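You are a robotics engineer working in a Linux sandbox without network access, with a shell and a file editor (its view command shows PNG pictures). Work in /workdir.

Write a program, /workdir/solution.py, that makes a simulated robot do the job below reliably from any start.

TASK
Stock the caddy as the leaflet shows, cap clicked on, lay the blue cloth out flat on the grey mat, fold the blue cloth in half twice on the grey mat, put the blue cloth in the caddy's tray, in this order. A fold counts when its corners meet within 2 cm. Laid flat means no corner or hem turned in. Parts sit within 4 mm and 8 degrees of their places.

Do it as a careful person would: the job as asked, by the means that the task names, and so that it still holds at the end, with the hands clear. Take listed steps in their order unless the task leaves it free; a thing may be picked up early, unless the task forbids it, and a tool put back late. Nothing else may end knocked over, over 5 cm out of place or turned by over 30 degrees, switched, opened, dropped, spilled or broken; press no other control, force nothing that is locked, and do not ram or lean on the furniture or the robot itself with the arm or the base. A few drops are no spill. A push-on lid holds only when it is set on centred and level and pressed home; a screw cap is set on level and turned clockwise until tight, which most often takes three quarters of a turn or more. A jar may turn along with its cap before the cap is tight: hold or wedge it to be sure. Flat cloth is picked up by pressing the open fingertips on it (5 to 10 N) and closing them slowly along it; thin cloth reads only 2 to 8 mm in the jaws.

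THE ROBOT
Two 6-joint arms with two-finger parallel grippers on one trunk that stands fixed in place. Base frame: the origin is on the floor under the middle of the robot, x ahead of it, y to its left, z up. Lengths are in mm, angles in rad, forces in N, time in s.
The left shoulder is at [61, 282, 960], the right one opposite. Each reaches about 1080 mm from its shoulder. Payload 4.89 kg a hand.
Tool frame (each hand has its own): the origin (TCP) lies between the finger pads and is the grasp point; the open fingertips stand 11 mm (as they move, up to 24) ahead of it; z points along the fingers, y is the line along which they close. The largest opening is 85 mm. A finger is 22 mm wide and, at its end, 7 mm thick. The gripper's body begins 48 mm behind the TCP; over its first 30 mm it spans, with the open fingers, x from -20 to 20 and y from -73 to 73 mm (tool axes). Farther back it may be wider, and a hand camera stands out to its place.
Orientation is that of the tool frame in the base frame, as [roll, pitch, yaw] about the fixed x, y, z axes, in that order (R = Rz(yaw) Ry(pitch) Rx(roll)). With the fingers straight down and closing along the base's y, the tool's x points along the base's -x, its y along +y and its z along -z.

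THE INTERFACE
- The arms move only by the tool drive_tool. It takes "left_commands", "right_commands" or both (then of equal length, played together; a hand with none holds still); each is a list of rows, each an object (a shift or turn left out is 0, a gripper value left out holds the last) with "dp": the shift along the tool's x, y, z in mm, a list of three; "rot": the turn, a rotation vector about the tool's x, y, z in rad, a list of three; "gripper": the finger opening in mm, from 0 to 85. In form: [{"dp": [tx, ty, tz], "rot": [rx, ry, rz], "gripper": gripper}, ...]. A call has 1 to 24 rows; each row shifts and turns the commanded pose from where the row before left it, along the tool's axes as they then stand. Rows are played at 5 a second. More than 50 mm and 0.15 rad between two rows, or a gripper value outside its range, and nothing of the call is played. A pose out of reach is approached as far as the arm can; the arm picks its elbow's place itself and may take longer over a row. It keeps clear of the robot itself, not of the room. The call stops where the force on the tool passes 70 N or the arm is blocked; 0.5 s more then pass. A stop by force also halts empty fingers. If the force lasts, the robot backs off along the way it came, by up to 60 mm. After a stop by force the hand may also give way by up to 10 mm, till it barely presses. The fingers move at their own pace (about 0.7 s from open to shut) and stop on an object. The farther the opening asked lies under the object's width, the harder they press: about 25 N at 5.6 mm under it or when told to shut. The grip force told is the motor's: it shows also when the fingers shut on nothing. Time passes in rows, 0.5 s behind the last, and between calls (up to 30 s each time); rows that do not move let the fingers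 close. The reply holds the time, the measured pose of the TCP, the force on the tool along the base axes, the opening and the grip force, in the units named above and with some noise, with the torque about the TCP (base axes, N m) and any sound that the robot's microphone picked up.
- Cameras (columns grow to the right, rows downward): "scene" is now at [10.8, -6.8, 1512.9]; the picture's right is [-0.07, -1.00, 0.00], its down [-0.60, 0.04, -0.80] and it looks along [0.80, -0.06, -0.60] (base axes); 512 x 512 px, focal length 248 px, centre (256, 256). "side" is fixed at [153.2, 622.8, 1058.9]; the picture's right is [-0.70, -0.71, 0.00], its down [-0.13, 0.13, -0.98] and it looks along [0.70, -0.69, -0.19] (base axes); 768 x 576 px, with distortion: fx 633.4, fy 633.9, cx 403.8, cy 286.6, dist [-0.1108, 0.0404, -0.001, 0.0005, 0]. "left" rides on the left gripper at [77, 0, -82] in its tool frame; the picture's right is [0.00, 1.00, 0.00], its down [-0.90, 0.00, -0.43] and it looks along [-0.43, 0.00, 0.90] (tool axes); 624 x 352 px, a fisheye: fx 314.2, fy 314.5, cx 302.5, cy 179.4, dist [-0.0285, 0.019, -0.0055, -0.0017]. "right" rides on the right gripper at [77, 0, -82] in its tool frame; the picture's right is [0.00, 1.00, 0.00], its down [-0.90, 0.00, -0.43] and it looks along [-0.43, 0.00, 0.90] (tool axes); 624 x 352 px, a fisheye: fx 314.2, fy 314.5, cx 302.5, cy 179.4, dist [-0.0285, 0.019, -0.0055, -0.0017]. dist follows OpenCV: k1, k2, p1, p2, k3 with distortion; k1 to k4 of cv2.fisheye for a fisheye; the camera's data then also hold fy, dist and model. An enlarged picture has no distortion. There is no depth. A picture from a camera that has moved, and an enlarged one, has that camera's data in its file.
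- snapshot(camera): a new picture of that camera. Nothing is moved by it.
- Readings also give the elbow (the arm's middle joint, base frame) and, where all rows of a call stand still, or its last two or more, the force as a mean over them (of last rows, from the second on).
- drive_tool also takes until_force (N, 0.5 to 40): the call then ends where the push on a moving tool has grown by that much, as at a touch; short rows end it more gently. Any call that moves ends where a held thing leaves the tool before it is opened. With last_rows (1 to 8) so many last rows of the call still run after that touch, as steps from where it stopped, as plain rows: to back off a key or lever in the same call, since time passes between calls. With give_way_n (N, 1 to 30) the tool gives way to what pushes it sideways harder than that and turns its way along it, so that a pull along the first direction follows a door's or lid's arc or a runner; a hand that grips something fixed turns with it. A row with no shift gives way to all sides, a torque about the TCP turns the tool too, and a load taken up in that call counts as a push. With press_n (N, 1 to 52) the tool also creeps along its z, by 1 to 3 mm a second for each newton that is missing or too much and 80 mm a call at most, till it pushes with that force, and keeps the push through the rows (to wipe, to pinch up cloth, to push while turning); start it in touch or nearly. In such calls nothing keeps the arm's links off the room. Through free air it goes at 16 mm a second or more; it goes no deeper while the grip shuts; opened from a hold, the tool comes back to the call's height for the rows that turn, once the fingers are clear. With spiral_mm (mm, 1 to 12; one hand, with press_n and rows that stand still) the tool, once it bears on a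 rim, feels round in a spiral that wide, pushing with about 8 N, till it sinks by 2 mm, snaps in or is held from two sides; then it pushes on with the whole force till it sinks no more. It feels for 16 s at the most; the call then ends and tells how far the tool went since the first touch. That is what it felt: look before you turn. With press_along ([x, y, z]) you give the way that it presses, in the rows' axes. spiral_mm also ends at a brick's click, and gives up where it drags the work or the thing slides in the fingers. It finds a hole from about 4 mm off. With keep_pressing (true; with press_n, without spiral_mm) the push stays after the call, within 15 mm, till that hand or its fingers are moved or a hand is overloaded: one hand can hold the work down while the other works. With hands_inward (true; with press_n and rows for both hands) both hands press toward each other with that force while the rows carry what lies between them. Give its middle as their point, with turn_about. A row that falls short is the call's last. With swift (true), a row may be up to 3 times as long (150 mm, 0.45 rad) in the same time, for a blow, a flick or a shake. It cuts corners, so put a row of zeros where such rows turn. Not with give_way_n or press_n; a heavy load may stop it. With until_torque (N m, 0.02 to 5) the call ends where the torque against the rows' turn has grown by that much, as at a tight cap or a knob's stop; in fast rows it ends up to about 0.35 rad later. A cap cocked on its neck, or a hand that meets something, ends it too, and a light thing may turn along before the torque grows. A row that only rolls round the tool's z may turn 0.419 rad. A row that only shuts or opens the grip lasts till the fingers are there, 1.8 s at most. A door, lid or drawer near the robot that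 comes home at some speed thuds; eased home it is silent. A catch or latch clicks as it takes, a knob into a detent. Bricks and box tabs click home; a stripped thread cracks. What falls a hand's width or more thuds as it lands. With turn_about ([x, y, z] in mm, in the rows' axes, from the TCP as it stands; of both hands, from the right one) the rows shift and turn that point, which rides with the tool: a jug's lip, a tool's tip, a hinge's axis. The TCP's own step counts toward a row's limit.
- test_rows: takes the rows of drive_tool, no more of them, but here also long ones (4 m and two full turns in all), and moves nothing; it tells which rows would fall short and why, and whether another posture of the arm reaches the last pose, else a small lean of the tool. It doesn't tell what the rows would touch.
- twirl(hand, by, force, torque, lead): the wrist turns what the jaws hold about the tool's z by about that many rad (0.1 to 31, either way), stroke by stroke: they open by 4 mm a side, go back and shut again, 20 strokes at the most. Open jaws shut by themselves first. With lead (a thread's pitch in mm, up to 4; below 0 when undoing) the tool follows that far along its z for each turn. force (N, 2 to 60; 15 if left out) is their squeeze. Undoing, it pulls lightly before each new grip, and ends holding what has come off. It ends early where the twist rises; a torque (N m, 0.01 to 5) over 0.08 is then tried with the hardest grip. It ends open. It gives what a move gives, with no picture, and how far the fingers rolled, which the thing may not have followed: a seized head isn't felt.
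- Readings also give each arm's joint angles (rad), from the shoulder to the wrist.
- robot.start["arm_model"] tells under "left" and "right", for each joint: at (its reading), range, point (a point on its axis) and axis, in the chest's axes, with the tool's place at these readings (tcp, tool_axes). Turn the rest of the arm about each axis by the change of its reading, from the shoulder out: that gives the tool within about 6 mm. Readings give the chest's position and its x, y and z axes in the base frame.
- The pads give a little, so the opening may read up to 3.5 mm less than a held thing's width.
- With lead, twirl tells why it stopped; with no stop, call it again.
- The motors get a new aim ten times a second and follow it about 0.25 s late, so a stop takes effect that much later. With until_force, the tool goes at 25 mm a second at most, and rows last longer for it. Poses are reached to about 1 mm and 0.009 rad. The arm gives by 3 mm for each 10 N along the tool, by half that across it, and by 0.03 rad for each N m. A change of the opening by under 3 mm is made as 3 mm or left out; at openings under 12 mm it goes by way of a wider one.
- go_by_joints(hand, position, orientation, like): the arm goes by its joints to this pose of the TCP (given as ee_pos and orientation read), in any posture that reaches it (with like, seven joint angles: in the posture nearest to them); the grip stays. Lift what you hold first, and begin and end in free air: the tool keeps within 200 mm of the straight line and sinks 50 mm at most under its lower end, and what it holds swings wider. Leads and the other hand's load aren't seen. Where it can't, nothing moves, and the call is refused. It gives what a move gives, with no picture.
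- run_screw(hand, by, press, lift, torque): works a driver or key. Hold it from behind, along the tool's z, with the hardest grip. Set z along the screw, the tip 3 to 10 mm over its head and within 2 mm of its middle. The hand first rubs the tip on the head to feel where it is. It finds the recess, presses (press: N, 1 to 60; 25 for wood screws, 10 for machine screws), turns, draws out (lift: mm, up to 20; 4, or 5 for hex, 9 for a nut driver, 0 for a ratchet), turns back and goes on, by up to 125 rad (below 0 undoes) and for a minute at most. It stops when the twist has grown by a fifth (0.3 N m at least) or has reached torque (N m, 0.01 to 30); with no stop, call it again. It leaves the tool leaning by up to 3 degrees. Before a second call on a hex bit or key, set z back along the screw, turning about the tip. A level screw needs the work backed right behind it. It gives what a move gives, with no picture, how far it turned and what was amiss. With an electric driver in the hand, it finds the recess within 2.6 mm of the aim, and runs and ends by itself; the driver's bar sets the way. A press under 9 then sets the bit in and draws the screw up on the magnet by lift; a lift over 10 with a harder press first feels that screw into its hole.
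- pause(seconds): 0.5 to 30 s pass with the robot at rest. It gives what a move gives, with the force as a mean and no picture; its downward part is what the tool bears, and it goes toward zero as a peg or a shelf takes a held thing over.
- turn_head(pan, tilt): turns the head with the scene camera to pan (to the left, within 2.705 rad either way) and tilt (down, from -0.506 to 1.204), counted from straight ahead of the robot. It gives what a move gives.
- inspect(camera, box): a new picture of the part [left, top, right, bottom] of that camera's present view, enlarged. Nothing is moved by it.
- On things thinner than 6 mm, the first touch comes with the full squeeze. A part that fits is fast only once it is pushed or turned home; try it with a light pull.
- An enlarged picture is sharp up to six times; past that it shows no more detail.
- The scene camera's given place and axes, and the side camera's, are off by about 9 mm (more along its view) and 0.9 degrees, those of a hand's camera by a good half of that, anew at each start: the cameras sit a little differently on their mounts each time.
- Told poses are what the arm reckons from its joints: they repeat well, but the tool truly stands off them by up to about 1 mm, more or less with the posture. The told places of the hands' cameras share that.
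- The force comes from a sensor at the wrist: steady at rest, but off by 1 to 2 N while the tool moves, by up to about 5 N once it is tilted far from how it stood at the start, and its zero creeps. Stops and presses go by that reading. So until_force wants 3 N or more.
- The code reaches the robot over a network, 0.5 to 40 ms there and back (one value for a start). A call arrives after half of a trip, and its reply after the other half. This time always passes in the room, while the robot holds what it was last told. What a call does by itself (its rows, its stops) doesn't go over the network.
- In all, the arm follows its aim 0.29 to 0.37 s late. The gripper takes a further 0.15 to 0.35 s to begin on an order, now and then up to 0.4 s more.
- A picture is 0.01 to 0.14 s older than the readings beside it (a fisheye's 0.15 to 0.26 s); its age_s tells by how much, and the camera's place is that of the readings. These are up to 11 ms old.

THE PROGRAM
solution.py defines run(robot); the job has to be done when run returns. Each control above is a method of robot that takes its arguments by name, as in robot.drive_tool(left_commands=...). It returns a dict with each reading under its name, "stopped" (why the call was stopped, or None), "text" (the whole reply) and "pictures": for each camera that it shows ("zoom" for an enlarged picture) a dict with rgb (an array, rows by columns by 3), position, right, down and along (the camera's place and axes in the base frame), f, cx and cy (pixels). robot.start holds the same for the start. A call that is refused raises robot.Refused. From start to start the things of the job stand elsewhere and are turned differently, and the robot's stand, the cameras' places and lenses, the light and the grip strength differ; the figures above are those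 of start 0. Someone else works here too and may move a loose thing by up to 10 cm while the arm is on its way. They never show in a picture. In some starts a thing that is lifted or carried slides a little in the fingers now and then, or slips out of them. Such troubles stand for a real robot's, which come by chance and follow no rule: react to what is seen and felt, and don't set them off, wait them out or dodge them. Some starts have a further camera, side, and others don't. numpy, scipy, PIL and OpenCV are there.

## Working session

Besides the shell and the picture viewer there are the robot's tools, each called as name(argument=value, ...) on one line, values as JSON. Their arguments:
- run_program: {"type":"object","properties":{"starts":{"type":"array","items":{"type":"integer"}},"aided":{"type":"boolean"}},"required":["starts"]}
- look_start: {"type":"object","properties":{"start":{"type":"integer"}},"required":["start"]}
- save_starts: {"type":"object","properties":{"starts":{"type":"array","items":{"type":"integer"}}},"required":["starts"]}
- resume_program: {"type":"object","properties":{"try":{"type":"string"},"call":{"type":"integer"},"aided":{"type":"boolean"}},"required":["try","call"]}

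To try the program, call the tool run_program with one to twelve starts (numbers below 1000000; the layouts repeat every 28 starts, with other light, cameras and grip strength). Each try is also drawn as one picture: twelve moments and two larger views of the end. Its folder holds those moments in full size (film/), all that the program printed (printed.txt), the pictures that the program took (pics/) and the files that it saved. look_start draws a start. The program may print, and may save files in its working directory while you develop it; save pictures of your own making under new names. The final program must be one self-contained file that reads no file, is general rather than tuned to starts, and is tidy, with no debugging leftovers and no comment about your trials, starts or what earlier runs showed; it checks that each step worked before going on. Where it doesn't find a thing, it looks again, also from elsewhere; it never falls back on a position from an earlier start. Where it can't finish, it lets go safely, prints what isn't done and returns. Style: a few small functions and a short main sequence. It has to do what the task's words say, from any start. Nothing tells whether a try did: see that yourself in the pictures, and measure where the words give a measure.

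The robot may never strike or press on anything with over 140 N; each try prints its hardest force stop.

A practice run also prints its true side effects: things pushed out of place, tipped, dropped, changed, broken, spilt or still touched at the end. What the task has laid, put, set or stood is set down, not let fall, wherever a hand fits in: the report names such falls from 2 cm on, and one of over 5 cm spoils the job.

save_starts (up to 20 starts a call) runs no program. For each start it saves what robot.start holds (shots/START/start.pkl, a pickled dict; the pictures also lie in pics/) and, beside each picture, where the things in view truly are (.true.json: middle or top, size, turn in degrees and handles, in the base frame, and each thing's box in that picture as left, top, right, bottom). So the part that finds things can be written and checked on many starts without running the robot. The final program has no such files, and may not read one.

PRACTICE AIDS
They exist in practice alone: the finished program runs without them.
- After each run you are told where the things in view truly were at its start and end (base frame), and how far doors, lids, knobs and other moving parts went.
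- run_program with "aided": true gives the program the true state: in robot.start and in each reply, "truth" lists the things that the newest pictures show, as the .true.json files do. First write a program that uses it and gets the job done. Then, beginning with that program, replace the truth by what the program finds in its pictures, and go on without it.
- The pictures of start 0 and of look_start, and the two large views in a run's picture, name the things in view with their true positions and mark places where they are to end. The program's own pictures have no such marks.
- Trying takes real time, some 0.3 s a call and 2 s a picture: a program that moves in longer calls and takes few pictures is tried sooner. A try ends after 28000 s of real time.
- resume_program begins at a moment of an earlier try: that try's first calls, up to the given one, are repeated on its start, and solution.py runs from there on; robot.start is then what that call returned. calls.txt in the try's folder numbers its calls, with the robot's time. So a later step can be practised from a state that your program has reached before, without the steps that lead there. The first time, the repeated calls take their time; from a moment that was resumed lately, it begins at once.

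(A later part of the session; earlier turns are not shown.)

run_program(starts=[0,1,2,3,4,5,6,7,8,12,20,23], aided=true)

```text
start 0: the program ran to its end; ended at 916 s after 477 calls; force stops 0; side effects: none; picture: runs/013_start0/film.png
truly, at the start (base frame, mm): screen cleaner middle [870.0, 331.0, 786.0], turned -112.0 degrees; dust blower middle [939.0, 270.0, 796.0], turned -98.0 degrees; lens brush middle [836.0, 212.0, 787.0], turned -99.0 degrees; swab tube middle [947.0, 328.0, 781.0], turned -90.0 degrees; sprayer cap middle [975.0, 194.0, 753.0], turned -81.0 degrees; blue cloth middle [756.0, 256.0, 757.0], its own corners [[801.0, 354.0, 741.0], [755.0, 279.0, 741.0], [644.0, 172.0, 741.0], [820.0, 243.0, 741.0]], 21% lying open; grey mat top [825.0, -50.0, 740.0], turned -90.0 degrees; caddy's tray top [775.0, -372.0, 744.0], turned -90.0 degrees; screen care caddy middle [800.0, -372.0, 753.0], turned -90.0 degrees
truly, at the end (base frame, mm): screen cleaner middle [908.0, -293.0, 790.0], turned -22.0 degrees; dust blower middle [907.0, -355.0, 800.0], turned -9.0 degrees; lens brush middle [905.0, -410.0, 791.0], turned -12.0 degrees; swab tube middle [786.0, -31.0, 781.0], turned -90.0 degrees; sprayer cap middle [908.0, -293.0, 829.0], turned 10.0 degrees; blue cloth middle [756.0, 256.0, 757.0], its own corners [[801.0, 354.0, 741.0], [755.0, 279.0, 741.0], [644.0, 172.0, 741.0], [820.0, 243.0, 741.0]], 21% lying open; grey mat top [825.0, -50.0, 740.0], turned -90.0 degrees; caddy's tray top [773.0, -373.0, 744.0], turned -91.0 degrees; screen care caddy middle [798.0, -373.0, 753.0], turned -91.0 degrees
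trouble the swab tube is not in its place

start 1: the program ran to its end; ended at 573 s after 285 calls; force stops 0; side effects: none; picture: runs/013_start1/film.png
truly, at the start (base frame, mm): screen cleaner middle [1001.0, 185.0, 786.0], turned -68.0 degrees; dust blower middle [864.0, 264.0, 796.0], turned -91.0 degrees; lens brush middle [948.0, 209.0, 787.0], turned -77.0 degrees; swab tube middle [855.0, 364.0, 781.0], turned -53.0 degrees; sprayer cap middle [856.0, 199.0, 753.0], turned -101.0 degrees; blue cloth middle [756.0, 256.0, 757.0], its own corners [[801.0, 354.0, 741.0], [755.0, 279.0, 741.0], [644.0, 172.0, 741.0], [820.0, 243.0, 741.0]], 21% lying open; grey mat top [825.0, -50.0, 740.0], turned -90.0 degrees; caddy's tray top [775.0, -372.0, 744.0], turned -90.0 degrees; screen care caddy middle [800.0, -372.0, 753.0], turned -90.0 degrees
truly, at the end (base frame, mm): screen cleaner middle [908.0, -290.0, 790.0], turned 22.0 degrees; dust blower middle [907.0, -352.0, 800.0], turned -7.0 degrees; lens brush middle [908.0, -410.0, 791.0], turned -79.0 degrees; swab tube middle [907.0, -459.0, 785.0], turned 77.0 degrees; sprayer cap middle [908.0, -290.0, 829.0], turned -15.0 degrees; blue cloth middle [757.0, 256.0, 756.0], its own corners [[804.0, 351.0, 741.0], [755.0, 279.0, 741.0], [644.0, 172.0, 741.0], [823.0, 243.0, 741.0]], 21% lying open; grey mat top [825.0, -50.0, 740.0], turned -90.0 degrees; caddy's tray top [774.0, -372.0, 744.0], turned -90.0 degrees; screen care caddy middle [799.0, -372.0, 753.0], turned -90.0 degrees
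done 573.3

start 2: the program ran to its end; ended at 590 s after 323 calls; force stops 0; side effects: none; picture: runs/013_start2/film.png
truly, at the start (base frame, mm): screen cleaner middle [837.0, 355.0, 786.0], turned -72.0 degrees; dust blower middle [867.0, 267.0, 796.0], turned -64.0 degrees; lens brush middle [825.0, 197.0, 787.0], turned -100.0 degrees; swab tube middle [951.0, 243.0, 781.0], turned -56.0 degrees; sprayer cap middle [921.0, 175.0, 753.0], turned -79.0 degrees; blue cloth middle [756.0, 256.0, 757.0], its own corners [[801.0, 354.0, 741.0], [755.0, 279.0, 741.0], [644.0, 172.0, 741.0], [820.0, 243.0, 741.0]], 21% lying open; grey mat top [825.0, -50.0, 740.0], turned -90.0 degrees; caddy's tray top [775.0, -372.0, 744.0], turned -90.0 degrees; screen care caddy middle [800.0, -372.0, 753.0], turned -90.0 degrees
truly, at the end (base frame, mm): screen cleaner middle [909.0, -289.0, 790.0], turned 15.0 degrees; dust blower middle [909.0, -351.0, 800.0], turned 25.0 degrees; lens brush middle [825.0, 197.0, 787.0], turned -100.0 degrees; swab tube middle [786.0, -30.0, 781.0], turned -56.0 degrees; sprayer cap middle [909.0, -289.0, 829.0], turned 11.0 degrees; blue cloth middle [756.0, 256.0, 757.0], its own corners [[801.0, 354.0, 741.0], [755.0, 279.0, 741.0], [644.0, 172.0, 741.0], [820.0, 243.0, 741.0]], 21% lying open; grey mat top [825.0, -50.0, 740.0], turned -90.0 degrees; caddy's tray top [775.0, -372.0, 744.0], turned -90.0 degrees; leaflet middle [1147.0, -23.0, 873.0], turned -89.0 degrees; screen care caddy middle [800.0, -372.0, 753.0], turned -90.0 degrees
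trouble the lens brush is not in its place

start 3: the program ran to its end; ended at 539 s after 258 calls; force stops 0; side effects: none; picture: runs/013_start3/film.png
truly, at the start (base frame, mm): screen cleaner middle [1017.0, 274.0, 786.0], turned -91.0 degrees; dust blower middle [879.0, 230.0, 796.0], turned -98.0 degrees; lens brush middle [944.0, 190.0, 787.0], turned -130.0 degrees; swab tube middle [958.0, 297.0, 781.0], turned -54.0 degrees; sprayer cap middle [826.0, 161.0, 753.0], turned -88.0 degrees; blue cloth middle [756.0, 256.0, 757.0], its own corners [[801.0, 354.0, 741.0], [755.0, 279.0, 741.0], [644.0, 172.0, 741.0], [820.0, 243.0, 741.0]], 21% lying open; grey mat top [825.0, -50.0, 740.0], turned -90.0 degrees; caddy's tray top [775.0, -372.0, 744.0], turned -90.0 degrees; screen care caddy middle [800.0, -372.0, 753.0], turned -90.0 degrees
truly, at the end (base frame, mm): screen cleaner middle [906.0, -291.0, 790.0], turned -1.0 degrees; dust blower middle [907.0, -354.0, 800.0], turned -9.0 degrees; lens brush middle [908.0, -410.0, 791.0], turned -41.0 degrees; swab tube middle [907.0, -460.0, 785.0], turned 138.0 degrees; sprayer cap middle [906.0, -291.0, 829.0], turned 2.0 degrees; blue cloth middle [756.0, 256.0, 757.0], its own corners [[801.0, 354.0, 741.0], [755.0, 279.0, 741.0], [644.0, 172.0, 741.0], [820.0, 243.0, 741.0]], 21% lying open; grey mat top [825.0, -50.0, 740.0], turned -90.0 degrees; caddy's tray top [773.0, -373.0, 744.0], turned -90.0 degrees; screen care caddy middle [798.0, -373.0, 753.0], turned -90.0 degrees
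done 539.1

start 4: the program ran to its end; ended at 923 s after 484 calls; force stops 0; side effects: none; picture: runs/013_start4/film.png
truly, at the start (base frame, mm): screen cleaner middle [833.0, 322.0, 786.0], turned -112.0 degrees; dust blower middle [911.0, 234.0, 796.0], turned -111.0 degrees; lens brush middle [918.0, 172.0, 787.0], turned -79.0 degrees; swab tube middle [946.0, 350.0, 781.0], turned -123.0 degrees; sprayer cap middle [835.0, 187.0, 753.0], turned -81.0 degrees; blue cloth middle [756.0, 257.0, 757.0], its own corners [[800.0, 354.0, 741.0], [754.0, 279.0, 741.0], [644.0, 172.0, 741.0], [820.0, 243.0, 741.0]], 21% lying open; grey mat top [825.0, -50.0, 740.0], turned -90.0 degrees; caddy's tray top [775.0, -372.0, 744.0], turned -90.0 degrees
truly, at the end (base frame, mm): screen cleaner middle [909.0, -289.0, 790.0], turned -17.0 degrees; dust blower middle [908.0, -349.0, 800.0], turned -21.0 degrees; lens brush middle [908.0, -405.0, 791.0], turned 11.0 degrees; swab tube middle [784.0, -29.0, 781.0], turned -123.0 degrees; sprayer cap middle [909.0, -289.0, 829.0], turned 10.0 degrees; blue cloth middle [756.0, 257.0, 757.0], its own corners [[800.0, 354.0, 741.0], [754.0, 279.0, 741.0], [644.0, 172.0, 741.0], [820.0, 243.0, 741.0]], 21% lying open; grey mat top [825.0, -50.0, 740.0], turned -90.0 degrees; caddy's tray top [774.0, -370.0, 744.0], turned -90.0 degrees; screen care caddy middle [799.0, -370.0, 753.0], turned -90.0 degrees
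trouble the swab tube is not in its place

start 5: the program ran to its end; ended at 773 s after 417 calls; force stops 0; side effects: cc blower on the floor; picture: runs/013_start5/film.png
truly, at the start (base frame, mm): screen cleaner middle [871.0, 349.0, 786.0], turned -117.0 degrees; dust blower middle [857.0, 277.0, 796.0], turned -107.0 degrees; lens brush middle [900.0, 216.0, 787.0], turned -90.0 degrees; swab tube middle [1006.0, 361.0, 781.0], turned -85.0 degrees; sprayer cap middle [865.0, 166.0, 753.0], turned -99.0 degrees; blue cloth middle [756.0, 256.0, 757.0], its own corners [[801.0, 354.0, 741.0], [755.0, 279.0, 741.0], [644.0, 172.0, 741.0], [820.0, 243.0, 741.0]], 21% lying open; grey mat top [825.0, -50.0, 740.0], turned -90.0 degrees; caddy's tray top [775.0, -372.0, 744.0], turned -90.0 degrees; screen care caddy middle [800.0, -372.0, 753.0], turned -90.0 degrees
truly, at the end (base frame, mm): screen cleaner middle [907.0, -290.0, 790.0], turned -36.0 degrees; dust blower middle [394.0, -870.0, 24.0], turned 162.0 degrees; lens brush middle [900.0, 216.0, 787.0], turned -90.0 degrees; swab tube middle [1006.0, 361.0, 781.0], turned -85.0 degrees; sprayer cap middle [907.0, -290.0, 829.0], turned -12.0 degrees; blue cloth middle [756.0, 256.0, 757.0], its own corners [[801.0, 354.0, 741.0], [755.0, 279.0, 741.0], [644.0, 172.0, 741.0], [820.0, 243.0, 741.0]], 21% lying open; grey mat top [825.0, -50.0, 740.0], turned -90.0 degrees; caddy's tray top [775.0, -373.0, 744.0], turned -90.0 degrees; screen care caddy middle [800.0, -373.0, 753.0], turned -90.0 degrees
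trouble the dust blower is not in its place

start 6: the program ran to its end; ended at 442 s after 226 calls; force stops 0; side effects: none; picture: runs/013_start6/film.png
truly, at the start (base frame, mm): screen cleaner middle [945.0, 303.0, 786.0], turned -123.0 degrees; dust blower middle [941.0, 228.0, 796.0], turned -82.0 degrees; lens brush middle [830.0, 167.0, 787.0], turned -58.0 degrees; swab tube middle [824.0, 351.0, 781.0], turned -59.0 degrees; sprayer cap middle [848.0, 224.0, 753.0], turned -79.0 degrees; blue cloth middle [756.0, 256.0, 757.0], its own corners [[801.0, 354.0, 741.0], [755.0, 279.0, 741.0], [644.0, 172.0, 741.0], [820.0, 243.0, 741.0]], 21% lying open; grey mat top [825.0, -50.0, 740.0], turned -90.0 degrees; caddy's tray top [775.0, -372.0, 744.0], turned -90.0 degrees; screen care caddy middle [800.0, -372.0, 753.0], turned -90.0 degrees
truly, at the end (base frame, mm): screen cleaner middle [786.0, -29.0, 786.0], turned -23.0 degrees; dust blower middle [941.0, 228.0, 796.0], turned -82.0 degrees; lens brush middle [830.0, 167.0, 787.0], turned -58.0 degrees; swab tube middle [824.0, 351.0, 781.0], turned -59.0 degrees; sprayer cap middle [786.0, -29.0, 825.0], turned 21.0 degrees; blue cloth middle [756.0, 256.0, 757.0], its own corners [[801.0, 354.0, 741.0], [755.0, 279.0, 741.0], [644.0, 172.0, 741.0], [820.0, 243.0, 741.0]], 21% lying open; grey mat top [825.0, -50.0, 740.0], turned -90.0 degrees; caddy's tray top [775.0, -372.0, 744.0], turned -90.0 degrees; screen care caddy middle [800.0, -372.0, 753.0], turned -90.0 degrees
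trouble the sprayer cap is not in its place

start 7: the program ran to its end; ended at 610 s after 303 calls; force stops 0; side effects: none; picture: runs/013_start7/film.png
truly, at the start (base frame, mm): screen cleaner middle [868.0, 356.0, 786.0], turned -71.0 degrees; dust blower middle [886.0, 280.0, 796.0], turned -78.0 degrees; lens brush middle [824.0, 203.0, 787.0], turned -101.0 degrees; swab tube middle [1014.0, 339.0, 781.0], turned -62.0 degrees; sprayer cap middle [878.0, 191.0, 753.0], turned -72.0 degrees; blue cloth middle [756.0, 256.0, 757.0], its own corners [[801.0, 354.0, 741.0], [755.0, 279.0, 741.0], [644.0, 172.0, 741.0], [820.0, 243.0, 741.0]], 21% lying open; grey mat top [825.0, -50.0, 740.0], turned -90.0 degrees; caddy's tray top [775.0, -372.0, 744.0], turned -90.0 degrees; screen care caddy middle [800.0, -372.0, 753.0], turned -90.0 degrees
truly, at the end (base frame, mm): screen cleaner middle [811.0, 23.0, 755.0], turned -47.0 degrees; dust blower middle [784.0, -31.0, 796.0], turned -78.0 degrees; lens brush middle [873.0, -114.0, 748.0], turned 40.0 degrees; swab tube middle [742.0, 9.0, 750.0], turned -132.0 degrees; sprayer cap middle [839.0, 49.0, 755.0], turned -47.0 degrees; blue cloth middle [756.0, 256.0, 757.0], its own corners [[801.0, 354.0, 741.0], [755.0, 279.0, 741.0], [644.0, 172.0, 741.0], [820.0, 243.0, 741.0]], 21% lying open; grey mat top [825.0, -50.0, 740.0], turned -90.0 degrees; caddy's tray top [772.0, -373.0, 744.0], turned -91.0 degrees; leaflet middle [1129.0, 33.0, 873.0], turned -81.0 degrees; screen care caddy middle [797.0, -374.0, 753.0], turned -91.0 degrees
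trouble the sprayer cap is not in its place

start 8: the program ran to its end; ended at 628 s after 323 calls; force stops 0; side effects: none; picture: runs/013_start8/film.png
truly, at the start (base frame, mm): screen cleaner middle [841.0, 284.0, 786.0], turned -52.0 degrees; dust blower middle [947.0, 229.0, 796.0], turned -85.0 degrees; lens brush middle [868.0, 213.0, 787.0], turned -62.0 degrees; swab tube middle [917.0, 282.0, 781.0], turned -92.0 degrees; sprayer cap middle [823.0, 184.0, 753.0], turned -79.0 degrees; blue cloth middle [756.0, 256.0, 757.0], its own corners [[801.0, 354.0, 741.0], [755.0, 279.0, 741.0], [644.0, 172.0, 741.0], [820.0, 243.0, 741.0]], 21% lying open; grey mat top [825.0, -50.0, 740.0], turned -90.0 degrees; caddy's tray top [775.0, -372.0, 744.0], turned -90.0 degrees; screen care caddy middle [800.0, -372.0, 753.0], turned -90.0 degrees
truly, at the end (base frame, mm): screen cleaner middle [907.0, -289.0, 790.0], turned 38.0 degrees; dust blower middle [907.0, -351.0, 800.0], turned 5.0 degrees; lens brush middle [905.0, -408.0, 791.0], turned 27.0 degrees; swab tube middle [905.0, -457.0, 785.0], turned -102.0 degrees; sprayer cap middle [907.0, -289.0, 829.0], turned 12.0 degrees; blue cloth middle [756.0, 256.0, 757.0], its own corners [[801.0, 354.0, 741.0], [755.0, 279.0, 741.0], [644.0, 172.0, 741.0], [820.0, 243.0, 741.0]], 21% lying open; grey mat top [825.0, -50.0, 740.0], turned -90.0 degrees; caddy's tray top [773.0, -371.0, 744.0], turned -90.0 degrees; screen care caddy middle [798.0, -371.0, 753.0], turned -90.0 degrees
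done 628.5

start 12: the program ran to its end; ended at 519 s after 232 calls; force stops 0; side effects: none; picture: runs/013_start12/film.png
truly, at the start (base frame, mm): screen cleaner middle [1013.0, 310.0, 786.0], turned -97.0 degrees; dust blower middle [940.0, 214.0, 796.0], turned -97.0 degrees; lens brush middle [869.0, 226.0, 787.0], turned -82.0 degrees; swab tube middle [901.0, 284.0, 781.0], turned -70.0 degrees; sprayer cap middle [840.0, 173.0, 753.0], turned -73.0 degrees; blue cloth middle [756.0, 256.0, 757.0], its own corners [[801.0, 354.0, 741.0], [755.0, 279.0, 741.0], [644.0, 172.0, 741.0], [820.0, 243.0, 741.0]], 21% lying open; grey mat top [825.0, -50.0, 740.0], turned -90.0 degrees; caddy's tray top [775.0, -372.0, 744.0], turned -90.0 degrees
truly, at the end (base frame, mm): screen cleaner middle [910.0, -284.0, 790.0], turned -8.0 degrees; dust blower middle [909.0, -346.0, 800.0], turned -12.0 degrees; lens brush middle [909.0, -404.0, 791.0], turned 7.0 degrees; swab tube middle [909.0, -452.0, 785.0], turned 22.0 degrees; sprayer cap middle [910.0, -284.0, 829.0], turned 16.0 degrees; blue cloth middle [756.0, 256.0, 757.0], its own corners [[801.0, 354.0, 741.0], [755.0, 279.0, 741.0], [644.0, 172.0, 741.0], [820.0, 243.0, 741.0]], 21% lying open; grey mat top [825.0, -50.0, 740.0], turned -90.0 degrees; caddy's tray top [775.0, -367.0, 744.0], turned -90.0 degrees; screen care caddy middle [800.0, -367.0, 753.0], turned -90.0 degrees
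done 518.7

start 20: the program ran to its end; ended at 457 s after 227 calls; force stops 0; side effects: none; picture: runs/013_start20/film.png
truly, at the start (base frame, mm): screen cleaner middle [811.0, 163.0, 786.0], turned -76.0 degrees; dust blower middle [876.0, 276.0, 796.0], turned -93.0 degrees; lens brush middle [917.0, 212.0, 787.0], turned -68.0 degrees; swab tube middle [969.0, 244.0, 781.0], turned -89.0 degrees; sprayer cap middle [874.0, 203.0, 753.0], turned -75.0 degrees; blue cloth middle [756.0, 256.0, 757.0], its own corners [[801.0, 354.0, 741.0], [755.0, 279.0, 741.0], [644.0, 172.0, 741.0], [820.0, 243.0, 741.0]], 21% lying open; grey mat top [825.0, -50.0, 740.0], turned -90.0 degrees; caddy's tray top [775.0, -372.0, 744.0], turned -90.0 degrees
truly, at the end (base frame, mm): screen cleaner middle [908.0, -291.0, 790.0], turned 13.0 degrees; dust blower middle [908.0, -353.0, 800.0], turned -3.0 degrees; lens brush middle [908.0, -408.0, 791.0], turned 20.0 degrees; swab tube middle [907.0, -458.0, 785.0], turned 2.0 degrees; sprayer cap middle [908.0, -291.0, 829.0], turned 16.0 degrees; blue cloth middle [756.0, 256.0, 757.0], its own corners [[801.0, 354.0, 741.0], [755.0, 279.0, 741.0], [644.0, 172.0, 741.0], [820.0, 243.0, 741.0]], 21% lying open; grey mat top [825.0, -50.0, 740.0], turned -90.0 degrees; caddy's tray top [775.0, -372.0, 744.0], turned -90.0 degrees; screen care caddy middle [800.0, -372.0, 753.0], turned -90.0 degrees
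done 457.4

start 23: the program ran to its end; ended at 476 s after 227 calls; force stops 0; side effects: none; picture: runs/013_start23/film.png
truly, at the start (base frame, mm): screen cleaner middle [908.0, 287.0, 786.0], turned -112.0 degrees; dust blower middle [1001.0, 167.0, 796.0], turned -100.0 degrees; lens brush middle [924.0, 210.0, 787.0], turned -84.0 degrees; swab tube middle [981.0, 360.0, 781.0], turned -69.0 degrees; sprayer cap middle [836.0, 222.0, 753.0], turned -82.0 degrees; blue cloth middle [756.0, 256.0, 757.0], its own corners [[801.0, 354.0, 741.0], [755.0, 279.0, 741.0], [644.0, 172.0, 741.0], [820.0, 243.0, 741.0]], 21% lying open; grey mat top [825.0, -50.0, 740.0], turned -90.0 degrees; caddy's tray top [775.0, -372.0, 744.0], turned -90.0 degrees; screen care caddy middle [800.0, -372.0, 753.0], turned -90.0 degrees
truly, at the end (base frame, mm): screen cleaner middle [909.0, -290.0, 790.0], turned -22.0 degrees; dust blower middle [910.0, -353.0, 800.0], turned -11.0 degrees; lens brush middle [908.0, -409.0, 791.0], turned 8.0 degrees; swab tube middle [909.0, -458.0, 785.0], turned 20.0 degrees; sprayer cap middle [909.0, -290.0, 829.0], turned 10.0 degrees; blue cloth middle [756.0, 256.0, 757.0], its own corners [[801.0, 354.0, 741.0], [755.0, 279.0, 741.0], [644.0, 172.0, 741.0], [820.0, 243.0, 741.0]], 21% lying open; grey mat top [825.0, -50.0, 740.0], turned -90.0 degrees; caddy's tray top [775.0, -372.0, 744.0], turned -90.0 degrees; screen care caddy middle [800.0, -372.0, 753.0], turned -90.0 degrees
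done 476.3
```

```bash
cd /workdir; cat > dev/brief.sh <<'E'
#!/bin/bash
# brief.sh run from-pattern nlines : compact events
grep -E "^##|!!" runs/$1/log.txt | grep -vE "the force on the tool changed[^{]*\{'stopped in row [0-9]+ \([a-z]+ hand\)': \"[^\"]*\"\}$" | sed -E "s/\{'stopped in row[^}]*as the tool got\"//; s/the force on the tool changed[^|]*/FORCE/; s/ 7[34][0-9]\.[0-9]+ *\], \[0\. 0\. 1\.\]\)/]/; s/  +/ /g; s/## //" | cut -c1-${4:-170} | sed -n "/$2/,\$p" | head -${3:-30}
E
chmod +x dev/brief.sh; for s in 0 1 2 3 4 5 6 7 8 12 20 23; do echo -n "$s: "; grep -E "^## gap" runs/013_start$s/log.txt | sed -E 's/## gap after spiral/S/; s/## gap//' | tr '\n' ' ' | sed -E 's/(\.[0-9])[0-9]+/\1/g'; echo " lost: $(grep -c 'left the tool' runs/013_start$s/log.txt)"; done; dev/brief.sh 013_start0 "grasp right swab" 8; dev/brief.sh 013_start6 "grasp right sprayer" 12 330;  dev/brief.sh 013_start5 "grasp right dust" 12 250
```

```text
0:  0.0  0.3  0.1  18.9 S -0.1  lost: 0
1:  0.0  -0.0  -0.2  0.1  -0.2  lost: 0
2:  0.1  0.3  0.0  lost: 0
3:  0.0  9.3 S 1.5  0.4  0.3  0.1  lost: 1
4:  -0.1  9.1 S 1.1  0.3  0.1  lost: 0
5:  3.3  0.3  lost: 1
6:  -0.0  7.6 S -1.7  -5.8  -5.9  lost: 0
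7:  0.0  7.5 S 0.0  16.6 S 13.1  -6.2  lost: 0
8:  -0.0  0.3  0.1  -0.1  0.1  lost: 0
12:  0.2  9.1 S 0.4  17.3 S -3.2  22.2 S 0.1  19.9 S -0.1  lost: 0
20:  0.4  0.7  0.3  -0.1  -0.1  lost: 0
23:  -0.0  0.2  -0.1  0.1  0.1  lost: 0
grasp right sprayer cap [785.31 -28.78 766.54] 0.000 [-0. 0. -1.]
rims ([ 775.04 -368.31 740.04], -0.028) 1.299 1.150
114 230.3 drive right=15 until_force=8 r[910.4, -290.4, 850.2] F[-1.0, 0.9, -0.8] w23.9 g20.1 !! stopped in row 12 (right hand): FORCE| {'heard': 'snap', 'stopped in row 12 (right hand)': "the force on the tool changed by as much as was asked; the commanded pose now lies on the row's line, as far along as the tool got"}
gap 7.600
115 248.2 drive right=2 press_n=9 spiral_mm=5 r[905.8, -290.8, 840.9] F[3.3, -0.9, 8.0] w24.4 g20.1 !! | {'the right tool went since the first touch': [-5.0, -0.4, -1.4]}
gap after spiral -1.700
rims ([ 774.74 -369.18 740.04], -0.016) 1.513 1.150
gap -5.800
rims ([ 775.54 -371.57 740.04], 0.000) 1.571 1.150
gap -5.900
stand True [ 0.14 0.34 66.2 ]
caddy ([ 774.79 -370.57 740.04], 0.000) 2.360
grasp right dust blower [778.88 -27.87 794.1 ] 0.000 [-0.52 0. -0.85]
147 291.6 drive right=24 r[848.8, -210.4, 919.9] F[1.3, 0.2, -0.8] w0.0 g30.7 !! stopped in row 15 (right hand): the held thing left the tool; the commanded pose is now the measured one | {'heard': 'thud, thud', 'stopped in row 15 (right hand)': 'the
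148 293.4 drive right=2 r[848.9, -210.3, 919.7] F[1.1, 0.5, -0.6] w62.0 g0.0 !! | {'heard': 'thud, thud, thud, thud'}
caddy ([ 774.13 -373.91 739.28], 0.004) 1.937
spot dust blower ([811.55 190.87] 0.061
spot swab tube ([1005.55 361.87 ] 0.788
spot lens brush ([901.3 216.87] 0.801
spot dust blower ([1083.05 -180.13 ] 0.174
spot dust blower ([1075.55 -186.13 ] 0.188
spot dust blower ([1134.05 821.87 ] 0.176
spot dust blower ([1127.05 617.37 ] 0.113
spot dust blower ([1132.8 338.37 ] 0.098
```

```bash
cd /workdir; dev/brief.sh 013_start0 "grasp left swab" 8; echo; dev/brief.sh 013_start2 "grasp right dust" 16;  echo; grep -E "^## (calib|rims|gap|grasp right|stand)|until_force=8|T screen care" -A1 runs/013_start12/log.txt | grep -vE "^--|snaps|inspe|^[0-9]+ [0-9.]+ drive (left|right=[0-9]+ r)" | sed -E 's/ F\[.*//; s/  +/ /g' | cut -c1-120 | head -50; grep -B6 "left the tool" runs/013_start3/log.txt | cut -c1-140
```

```text
grasp left swab tube [946.95 327.06 795.85] 0.000 [-0. 0. -1.]
stand True [-0.5 0.39 -0.5 ]
spot swab tube ([787.2 -31.44] 0.393
spot swab tube ([787.2 -31.44] 0.393
spot swab tube ([786.7 -31.19] 0.298
caddy ([ 772.12 -375.66 739.85], -0.004) 1.511
spot swab tube ([1139.2 118.31 ] 0.146
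spot swab tube ([788.45 -31.19] 0.303

grasp right dust blower [782.01 -28.83 794.87] 0.000 [-0.52 0. -0.85]
rims ([ 774.76 -370.81 740.05], -0.008) 2.110 1.150
gap 0.001
spot swab tube ([951.4 242.08] 0.837
grasp left swab tube [949.04 242.08 795.69] 0.000 [-0.3 0. -0.96]
stand True [-0.49 -0.17 0.4 ]
spot swab tube ([785.45 -28.08] 0.558
grasp right swab tube [785.45 -28.08 796.05] 0.000 [-0. 0. -1.]
stand True [-0.25 1.03 -0.1 ]
spot swab tube ([784.7 -28.83] 0.565
grasp right swab tube [784.7 -28.83 796.05] 0.000 [-0. 0. -1.]
stand True [0.2 0.83 0.1 ]
spot swab tube ([785.45 -28.83] 0.561
grasp right swab tube [785.45 -28.83 796.05] 0.000 [-0. 0. -1.]
stand True [-0.75 0.03 0. ]
spot swab tube ([784.7 -30.33] 0.561

 T screen care caddy [[800.0, -372.0, 753.0], 0]
3 4.9 turn_ pan=-0.05 tilt=0.72
## calib right [ 0.67 1.78 12.16 0. -0.01 -0. ] ([825.81 -51.53 740.85], -0.002) 434
## calib left [-3.34 4.16 2.88 -0.01 0. 0. ] ([824.29 -51.41 740.81], -0.002) 453
## stand True [0.79 0.17 0.2 ]
## grasp right screen cleaner [786.6 -30.12 795.81] 0.000 [-0. 0. -1.]
72 142.0 drive right=22 until_force=8 r[786.3, -29.8, 795.4]
## rims ([ 774.37 -369.75 740.81], -0.024) 1.658 1.450
79 157.2 drive right=22 until_force=8 r[909.9, -291.1, 799.8]
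 T screen cleaner [[910.0, -292.0, 791.0], 0]
 T screen care caddy [[800.0, -373.0, 753.0], 0]
## gap 0.202
## stand True [-0.71 -0.19 -0.1 ]
## grasp right sprayer cap [786.1 -31.62 767.31] 0.000 [-0. 0. -1.]
106 216.5 drive right=24 until_force=8 r[786.7, -31.3, 771.2]
107 217.9 drive right=4 until_force=8 r[786.6, -31.2, 766.2]
## rims ([ 775.51 -371.58 740.81], -0.016) 1.243 1.150
115 233.4 drive right=15 until_force=8 r[910.2, -290.8, 852.5]
 T screen cleaner [[909.0, -292.0, 791.0], 0]
## gap 9.100
116 248.6 drive right=2 press_n=9 spiral_mm=5 r[914.6, -291.7, 843.8]
 T screen care caddy [[802.0, -373.0, 753.0], 0]
## gap after spiral 0.400
## stand True [ 0.64 -0.02 -0.3 ]
## grasp right dust blower [783.92 -31.12 795.63] 0.000 [-0.52 0. -0.85]
145 310.1 drive right=22 until_force=8 r[784.0, -32.9, 795.2]
## rims ([ 777.3 -372.48 740.81], -0.028) 1.939 1.150
153 328.5 drive right=24 until_force=8 r[911.4, -359.8, 817.8]
 T dust blower [[911.0, -357.0, 818.0], 1]
 T screen care caddy [[803.0, -374.0, 753.0], 0]
## gap 17.300
154 347.3 drive right=2 press_n=9 spiral_mm=5 r[910.4, -343.8, 797.3]
 T screen care caddy [[800.0, -365.0, 753.0], 0]
## gap after spiral -3.200
## stand True [0.68 0.11 0.1 ]
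## grasp right lens brush [788.1 -30.37 796.81] 0.000 [-0. 0. -1.]
181 406.1 drive right=22 until_force=8 r[788.5, -30.1, 796.2]
## rims ([ 776.32 -365.79 740.81], 0.012) 1.681 0.850
## rims ([ 777.1 -364.97 740.81], 0.004) 1.759 0.850
193 428.3 drive right=24 until_force=8 r[910.6, -401.6, 822.4]
 T lens brush [[910.0, -404.0, 813.0], 1]
## gap 22.200
194 434.4 drive right=2 press_n=9 spiral_mm=5 r[909.5, -399.1, 800.3]
## gap after spiral 0.100
## stand True [0.4 0.27 0.1 ]
## grasp right swab tube [788.35 -30.37 796.81] 0.000 [-0. 0. -1.]
218 487.9 drive right=22 until_force=8 r[789.1, -29.3, 795.9]
## rims ([ 771.52 -374.62 740.81], 0.064) 0.843 0.550
226 505.9 drive right=24 until_force=8 r[910.1, -450.5, 820.8]
 T screen cleaner [[910.0, -282.0, 790.0], 0]
205 437.1 drive left=4 l[955.0, 296.8, 890.4] F[0.9, 0.4, -0.4] w37.5 g0.0
206 438.4 drive left=3 l[955.0, 296.9, 890.5] F[0.8, 0.5, -0.1] w37.5 g0.0
207 443.4 drive left=22 until_force=8 l[953.2, 297.2, 797.1] F[0.7, 0.3, -0.1] w37.5 g0.0
208 444.6 drive left=3 l[954.9, 295.8, 794.9] F[0.9, 0.8, -0.2] w37.5 g0.0
209 446.3 drive left=2 l[955.0, 295.8, 795.0] F[0.8, 1.0, -0.2] w20.0 g32.1
      T swab tube [[958.0, 296.0, 781.0], 0]
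210 450.1 drive left=20 l[796.9, -5.0, 840.5] F[0.7, 0.8, -0.8] w0.0 g25.9 !! stopped in row 16 (left hand): the held thing left the tool; t
```

```bash
cd /workdir; wc -l src/*; cat src/00_head.py src/10_geometry.py src/20_rig.py
```

```text
   10 src/00_head.py
  106 src/10_geometry.py
  144 src/20_rig.py
   79 src/30_calib.py
  166 src/40_parts.py
   49 src/45_caddy.py
  166 src/50_room.py
  247 src/60_stock.py
  967 total
import copy
from collections import namedtuple

import cv2
import numpy as np
from scipy import ndimage
from scipy.optimize import least_squares
from scipy.spatial.transform import Rotation

MAT_SIDE = 400.0
# ---------------------------------------------------------------- geometry

UP = np.array([0.0, 0.0, 1.0])
Pose = namedtuple("Pose", "p R")
Place = namedtuple("Place", "centre angle")     # a point on the table and a heading


def unit(v):
    v = np.asarray(v, float)
    return v / np.linalg.norm(v, axis=-1, keepdims=True)


def heading(angle):
    return np.array([np.cos(angle), np.sin(angle), 0.0])


def angle_of(v):
    return float(np.arctan2(v[1], v[0]))


def wrap(angle, period=2 * np.pi):
    return (angle + period / 2) % period - period / 2


def turn(vector):
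    return Rotation.from_rotvec(vector).as_matrix()


def at_height(p, z):
    return np.array([p[0], p[1], z], float)


def placed(place, local):
    """Points given in a place's own frame, in the base frame."""
    return place.centre + np.asarray(local, float) @ turn(UP * place.angle).T


def facing_down(yaw, lean=0.0):
    """Tool axes with the fingers down. At yaw 0 they close along y and the camera looks ahead;
    lean swings the fingers about their closing line, away from the camera."""
    return turn(UP * yaw) @ turn([0, np.pi - lean, 0])


def tipped(R, angle, toward):
    """Tool axes R with the fingers swung toward a level direction."""
    return turn(angle * np.cross(toward, UP)) @ R


def grid(centre, half, step):
    """Level points round a centre; rows run along x, columns along y."""
    dx, dy = np.meshgrid(*(np.arange(-h, h + step / 2, step) for h in np.broadcast_to(half, 2)), indexing="ij")
    return centre + np.stack([dx, dy, 0 * dx], -1)


# ---------------------------------------------------------------- pictures

class View:
    """A picture and its camera, corrected by `mount` (shift and turn in the camera's own axes)."""

    def __init__(self, data, mount):
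        self.data = data
        self.rgb = np.asarray(data["rgb"], np.float32)
        self.told = Rotation.from_matrix(np.column_stack([data[k] for k in ("right", "down", "along")])).as_matrix()
        self.seat(mount)

    def seat(self, mount):
        self.position = np.asarray(self.data["position"], float) + self.told @ mount[:3]
        self.axes = self.told @ turn(mount[3:])

    def project(self, points):
        d = self.data
        x, y, z = np.moveaxis((np.asarray(points) - self.position) @ self.axes, -1, 0)
        if d.get("model") == "fisheye":
            r = np.hypot(x, y) + 1e-9
            a = np.minimum(np.arctan2(r, z), 1.6)
            scale = a * np.polyval([*d["dist"][::-1], 1.0], a * a) / r
        else:
            scale = 1 / np.maximum(z, 1e-3)
        return np.stack([d["cx"] + d["f"] * scale * x, d["cy"] + d.get("fy", d["f"]) * scale * y], -1) - 0.5

    def sample(self, points, image=None):
        """The picture's values at points in space; NaN outside it."""
        image = self.rgb if image is None else image
        uv = np.clip(self.project(points), -9, 9999).astype(np.float32)
        count = uv.size // 2
        flat = np.resize(uv.reshape(-1, 2), (-(-count // 1024), 1024, 2))
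        values = cv2.remap(image, flat, None, cv2.INTER_LINEAR, borderValue=(np.nan,) * 4)
        return values.reshape(-1, *image.shape[2:])[:count].reshape(uv.shape[:-1] + image.shape[2:])

    def onto(self, points, z):
        """Where the sight lines through points meet the level z."""
        rays = np.asarray(points) - self.position
        return self.position + rays * ((z - self.position[2]) / rays[..., 2])[..., None]

    def pixel_size(self, points):
        return np.linalg.norm(np.asarray(points) - self.position, axis=-1) / self.data["f"]


def largest(mask):
    count, labels, stats, _ = cv2.connectedComponentsWithStats(mask.astype(np.uint8), connectivity=4)
    return labels == 1 + np.argmax(stats[1:, cv2.CC_STAT_AREA]) if count > 1 else np.zeros_like(mask, bool)


def opened(mask, size):
    disc = cv2.getStructuringElement(cv2.MORPH_ELLIPSE, (size, size))
    return cv2.morphologyEx(mask.astype(np.uint8), cv2.MORPH_OPEN, disc) > 0
# ---------------------------------------------------------------- the robot

HANDS = ("left", "right")
SIDE = {"left": 1.0, "right": -1.0}


class Trouble(Exception):
    """A step has failed for good."""


def tip_ahead(opening):
    """How far the fingertips stand ahead of the TCP."""
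    return 11 + 13 * (1 - (opening / 85.0) ** 2.6)


def yaw_of(R):
    return wrap(angle_of(R[:, 1]) - np.pi / 2)


def raised(pose, dz):
    return Pose(pose.p + UP * dz, pose.R)


def between(a, b, t):
    """A pose on the way from a to b; the wrist never turns through its half-turn stop."""
    yaw_a, yaw_b = yaw_of(a.R), yaw_of(b.R)
    A, B = turn(-UP * yaw_a) @ a.R, turn(-UP * yaw_b) @ b.R
    swing = Rotation.from_matrix(A.T @ B).as_rotvec()
    return Pose(a.p + t * (b.p - a.p), turn(UP * (yaw_a + t * (yaw_b - yaw_a))) @ A @ turn(t * swing))


def row_between(a, b):
    return {"dp": (a.R.T @ (b.p - a.p)).tolist(), "rot": Rotation.from_matrix(a.R.T @ b.R).as_rotvec().tolist()}


def slack(hand, pose):
    """How much reach the arm has to spare at a pose, in mm."""
    fingers = pose.R[:, 2]
    wrist = pose.p - 242 * fingers - [60, 420 * SIDE[hand], 960]
    swing = angle_of(wrist) + SIDE[hand] * np.arcsin(min(1, 127 / np.hypot(*wrist[:2])))
    normal = heading(swing + np.pi / 2)
    joint = wrist - 100 * unit(np.cross(fingers, normal))
    return 803 - np.linalg.norm(joint - normal * (joint @ normal))


def rest_pose(hand):
    return Pose(np.array([600.0, 480 * SIDE[hand], 1100]), facing_down(0))


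class Rig:
    """The robot, its latest readings and the seats of its cameras."""

    def __init__(self, robot):
        self.robot = robot
        self.reading = robot.start
        self.lenses = dict(robot.start["pictures"])
        self.seen_from = {hand: self.pose(hand) for hand in HANDS}
        self.mounts = {camera: np.zeros(6) for camera in ("scene", *HANDS)}

    def pose(self, hand):
        return Pose(np.array(self.reading[hand + "_ee_pos"], float),
                    Rotation.from_euler("xyz", self.reading[hand + "_orientation"]).as_matrix())

    def width(self, hand):
        return self.reading[hand + "_gripper_width"]

    def squeeze(self, hand):
        return self.reading[hand + "_grasp_force"]

    def heard_click(self):
        return any(word in str(self.reading.get("heard")) for word in ("snap", "click"))

    def drive(self, rows, **options):
        """Plays rows, given for each hand; tells whether they ran to their end."""
        for k in range(0, len(next(iter(rows.values()))), 24):
            commands = {hand + "_commands": rows[hand][k:k + 24] for hand in rows}
            self.reading = self.robot.drive_tool(**commands, **options)
            if self.reading["stopped"]:
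                return False
        return True

    def follow(self, *goals, step=40.0, grip=None, exact=False, **options):
        """Moves through goals, each a pose for one or both hands; tells whether the last was reached."""
        now = {hand: self.pose(hand) for hand in goals[0]}
        rows = {hand: [] for hand in now}
        for goal in goals:
            count = 1
            for hand, pose in goal.items():
                angle = 20 * np.linalg.norm(row_between(now[hand], between(now[hand], pose, 0.05))["rot"])
                count = max(count, np.linalg.norm(pose.p - now[hand].p) / step, angle / 0.13)
            for hand, pose in goal.items():
                way = [between(now[hand], pose, t) for t in np.linspace(0, 1, int(np.ceil(count)) + 1)]
                rows[hand] += [row_between(a, b) for a, b in zip(way, way[1:])]
            now = goal
        for hand in rows:
            rows[hand] += [{}] * (3 if exact else 0)
            if grip is not None:
                rows[hand][0]["gripper"] = float(grip)
        if not self.drive(rows, **options):
            return False
        left = {hand: [row_between(self.pose(hand), pose), {}, {}] for hand, pose in now.items()}
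        error = max(max(np.linalg.norm(row["dp"]), 100 * np.linalg.norm(row["rot"])) for row, _, _ in left.values())
        return error < 8 and (not exact or error < 0.5 or self.drive(left))

    def move(self, hand, *poses, **options):
        return self.follow(*({hand: pose} for pose in poses), **options)

    def grip(self, hands, opening):
        return self.drive({hand: [{"gripper": float(opening)}, {}] for hand in hands})

    def over(self, hand, pose, level):
        """The way to a pose: up to a level, across, and down."""
        now = self.pose(hand)
        return [Pose(at_height(now.p, max(level, now.p[2])), now.R)][:int(now.p[2] < level - 5)] + \
               [Pose(at_height(pose.p, max(level, pose.p[2])), pose.R), pose][:1 + int(pose.p[2] < level - 5)]

    def turn_head(self, pan, tilt):
        self.reading = self.robot.turn_head(pan=float(pan), tilt=float(tilt))
        self.look("scene")

    def lens(self, camera):
        """The camera as it stands now, with its last picture."""
        data = dict(self.lenses[camera])
        if camera in HANDS:
            then, now = self.seen_from[camera], self.pose(camera)
            R = now.R @ then.R.T
            data.update({key: R @ data[key] for key in ("right", "down", "along")})
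            data["position"] = now.p + R @ (np.asarray(data["position"]) - then.p)
        return View(data, self.mounts[camera])

    def look(self, camera, at=None):
        """A new picture; enlarged on the points `at`, if they are given."""
        if at is None:
            data = self.lenses[camera] = self.robot.snapshot(camera=camera)["pictures"][camera]
            if camera in HANDS:
                self.seen_from[camera] = self.pose(camera)
        else:
            lens = self.lens(camera)
            uv = lens.project(np.reshape(at, (-1, 3)))
            size = np.array(lens.rgb.shape[1::-1])
            low = np.clip(uv.min(0), 0, size - 60)
            box = np.r_[low, np.clip(uv.max(0), low + 60, size)]
            data = self.robot.inspect(camera=camera, box=[int(v) for v in box])["pictures"]["zoom"]
        return View(data, self.mounts[camera])
```

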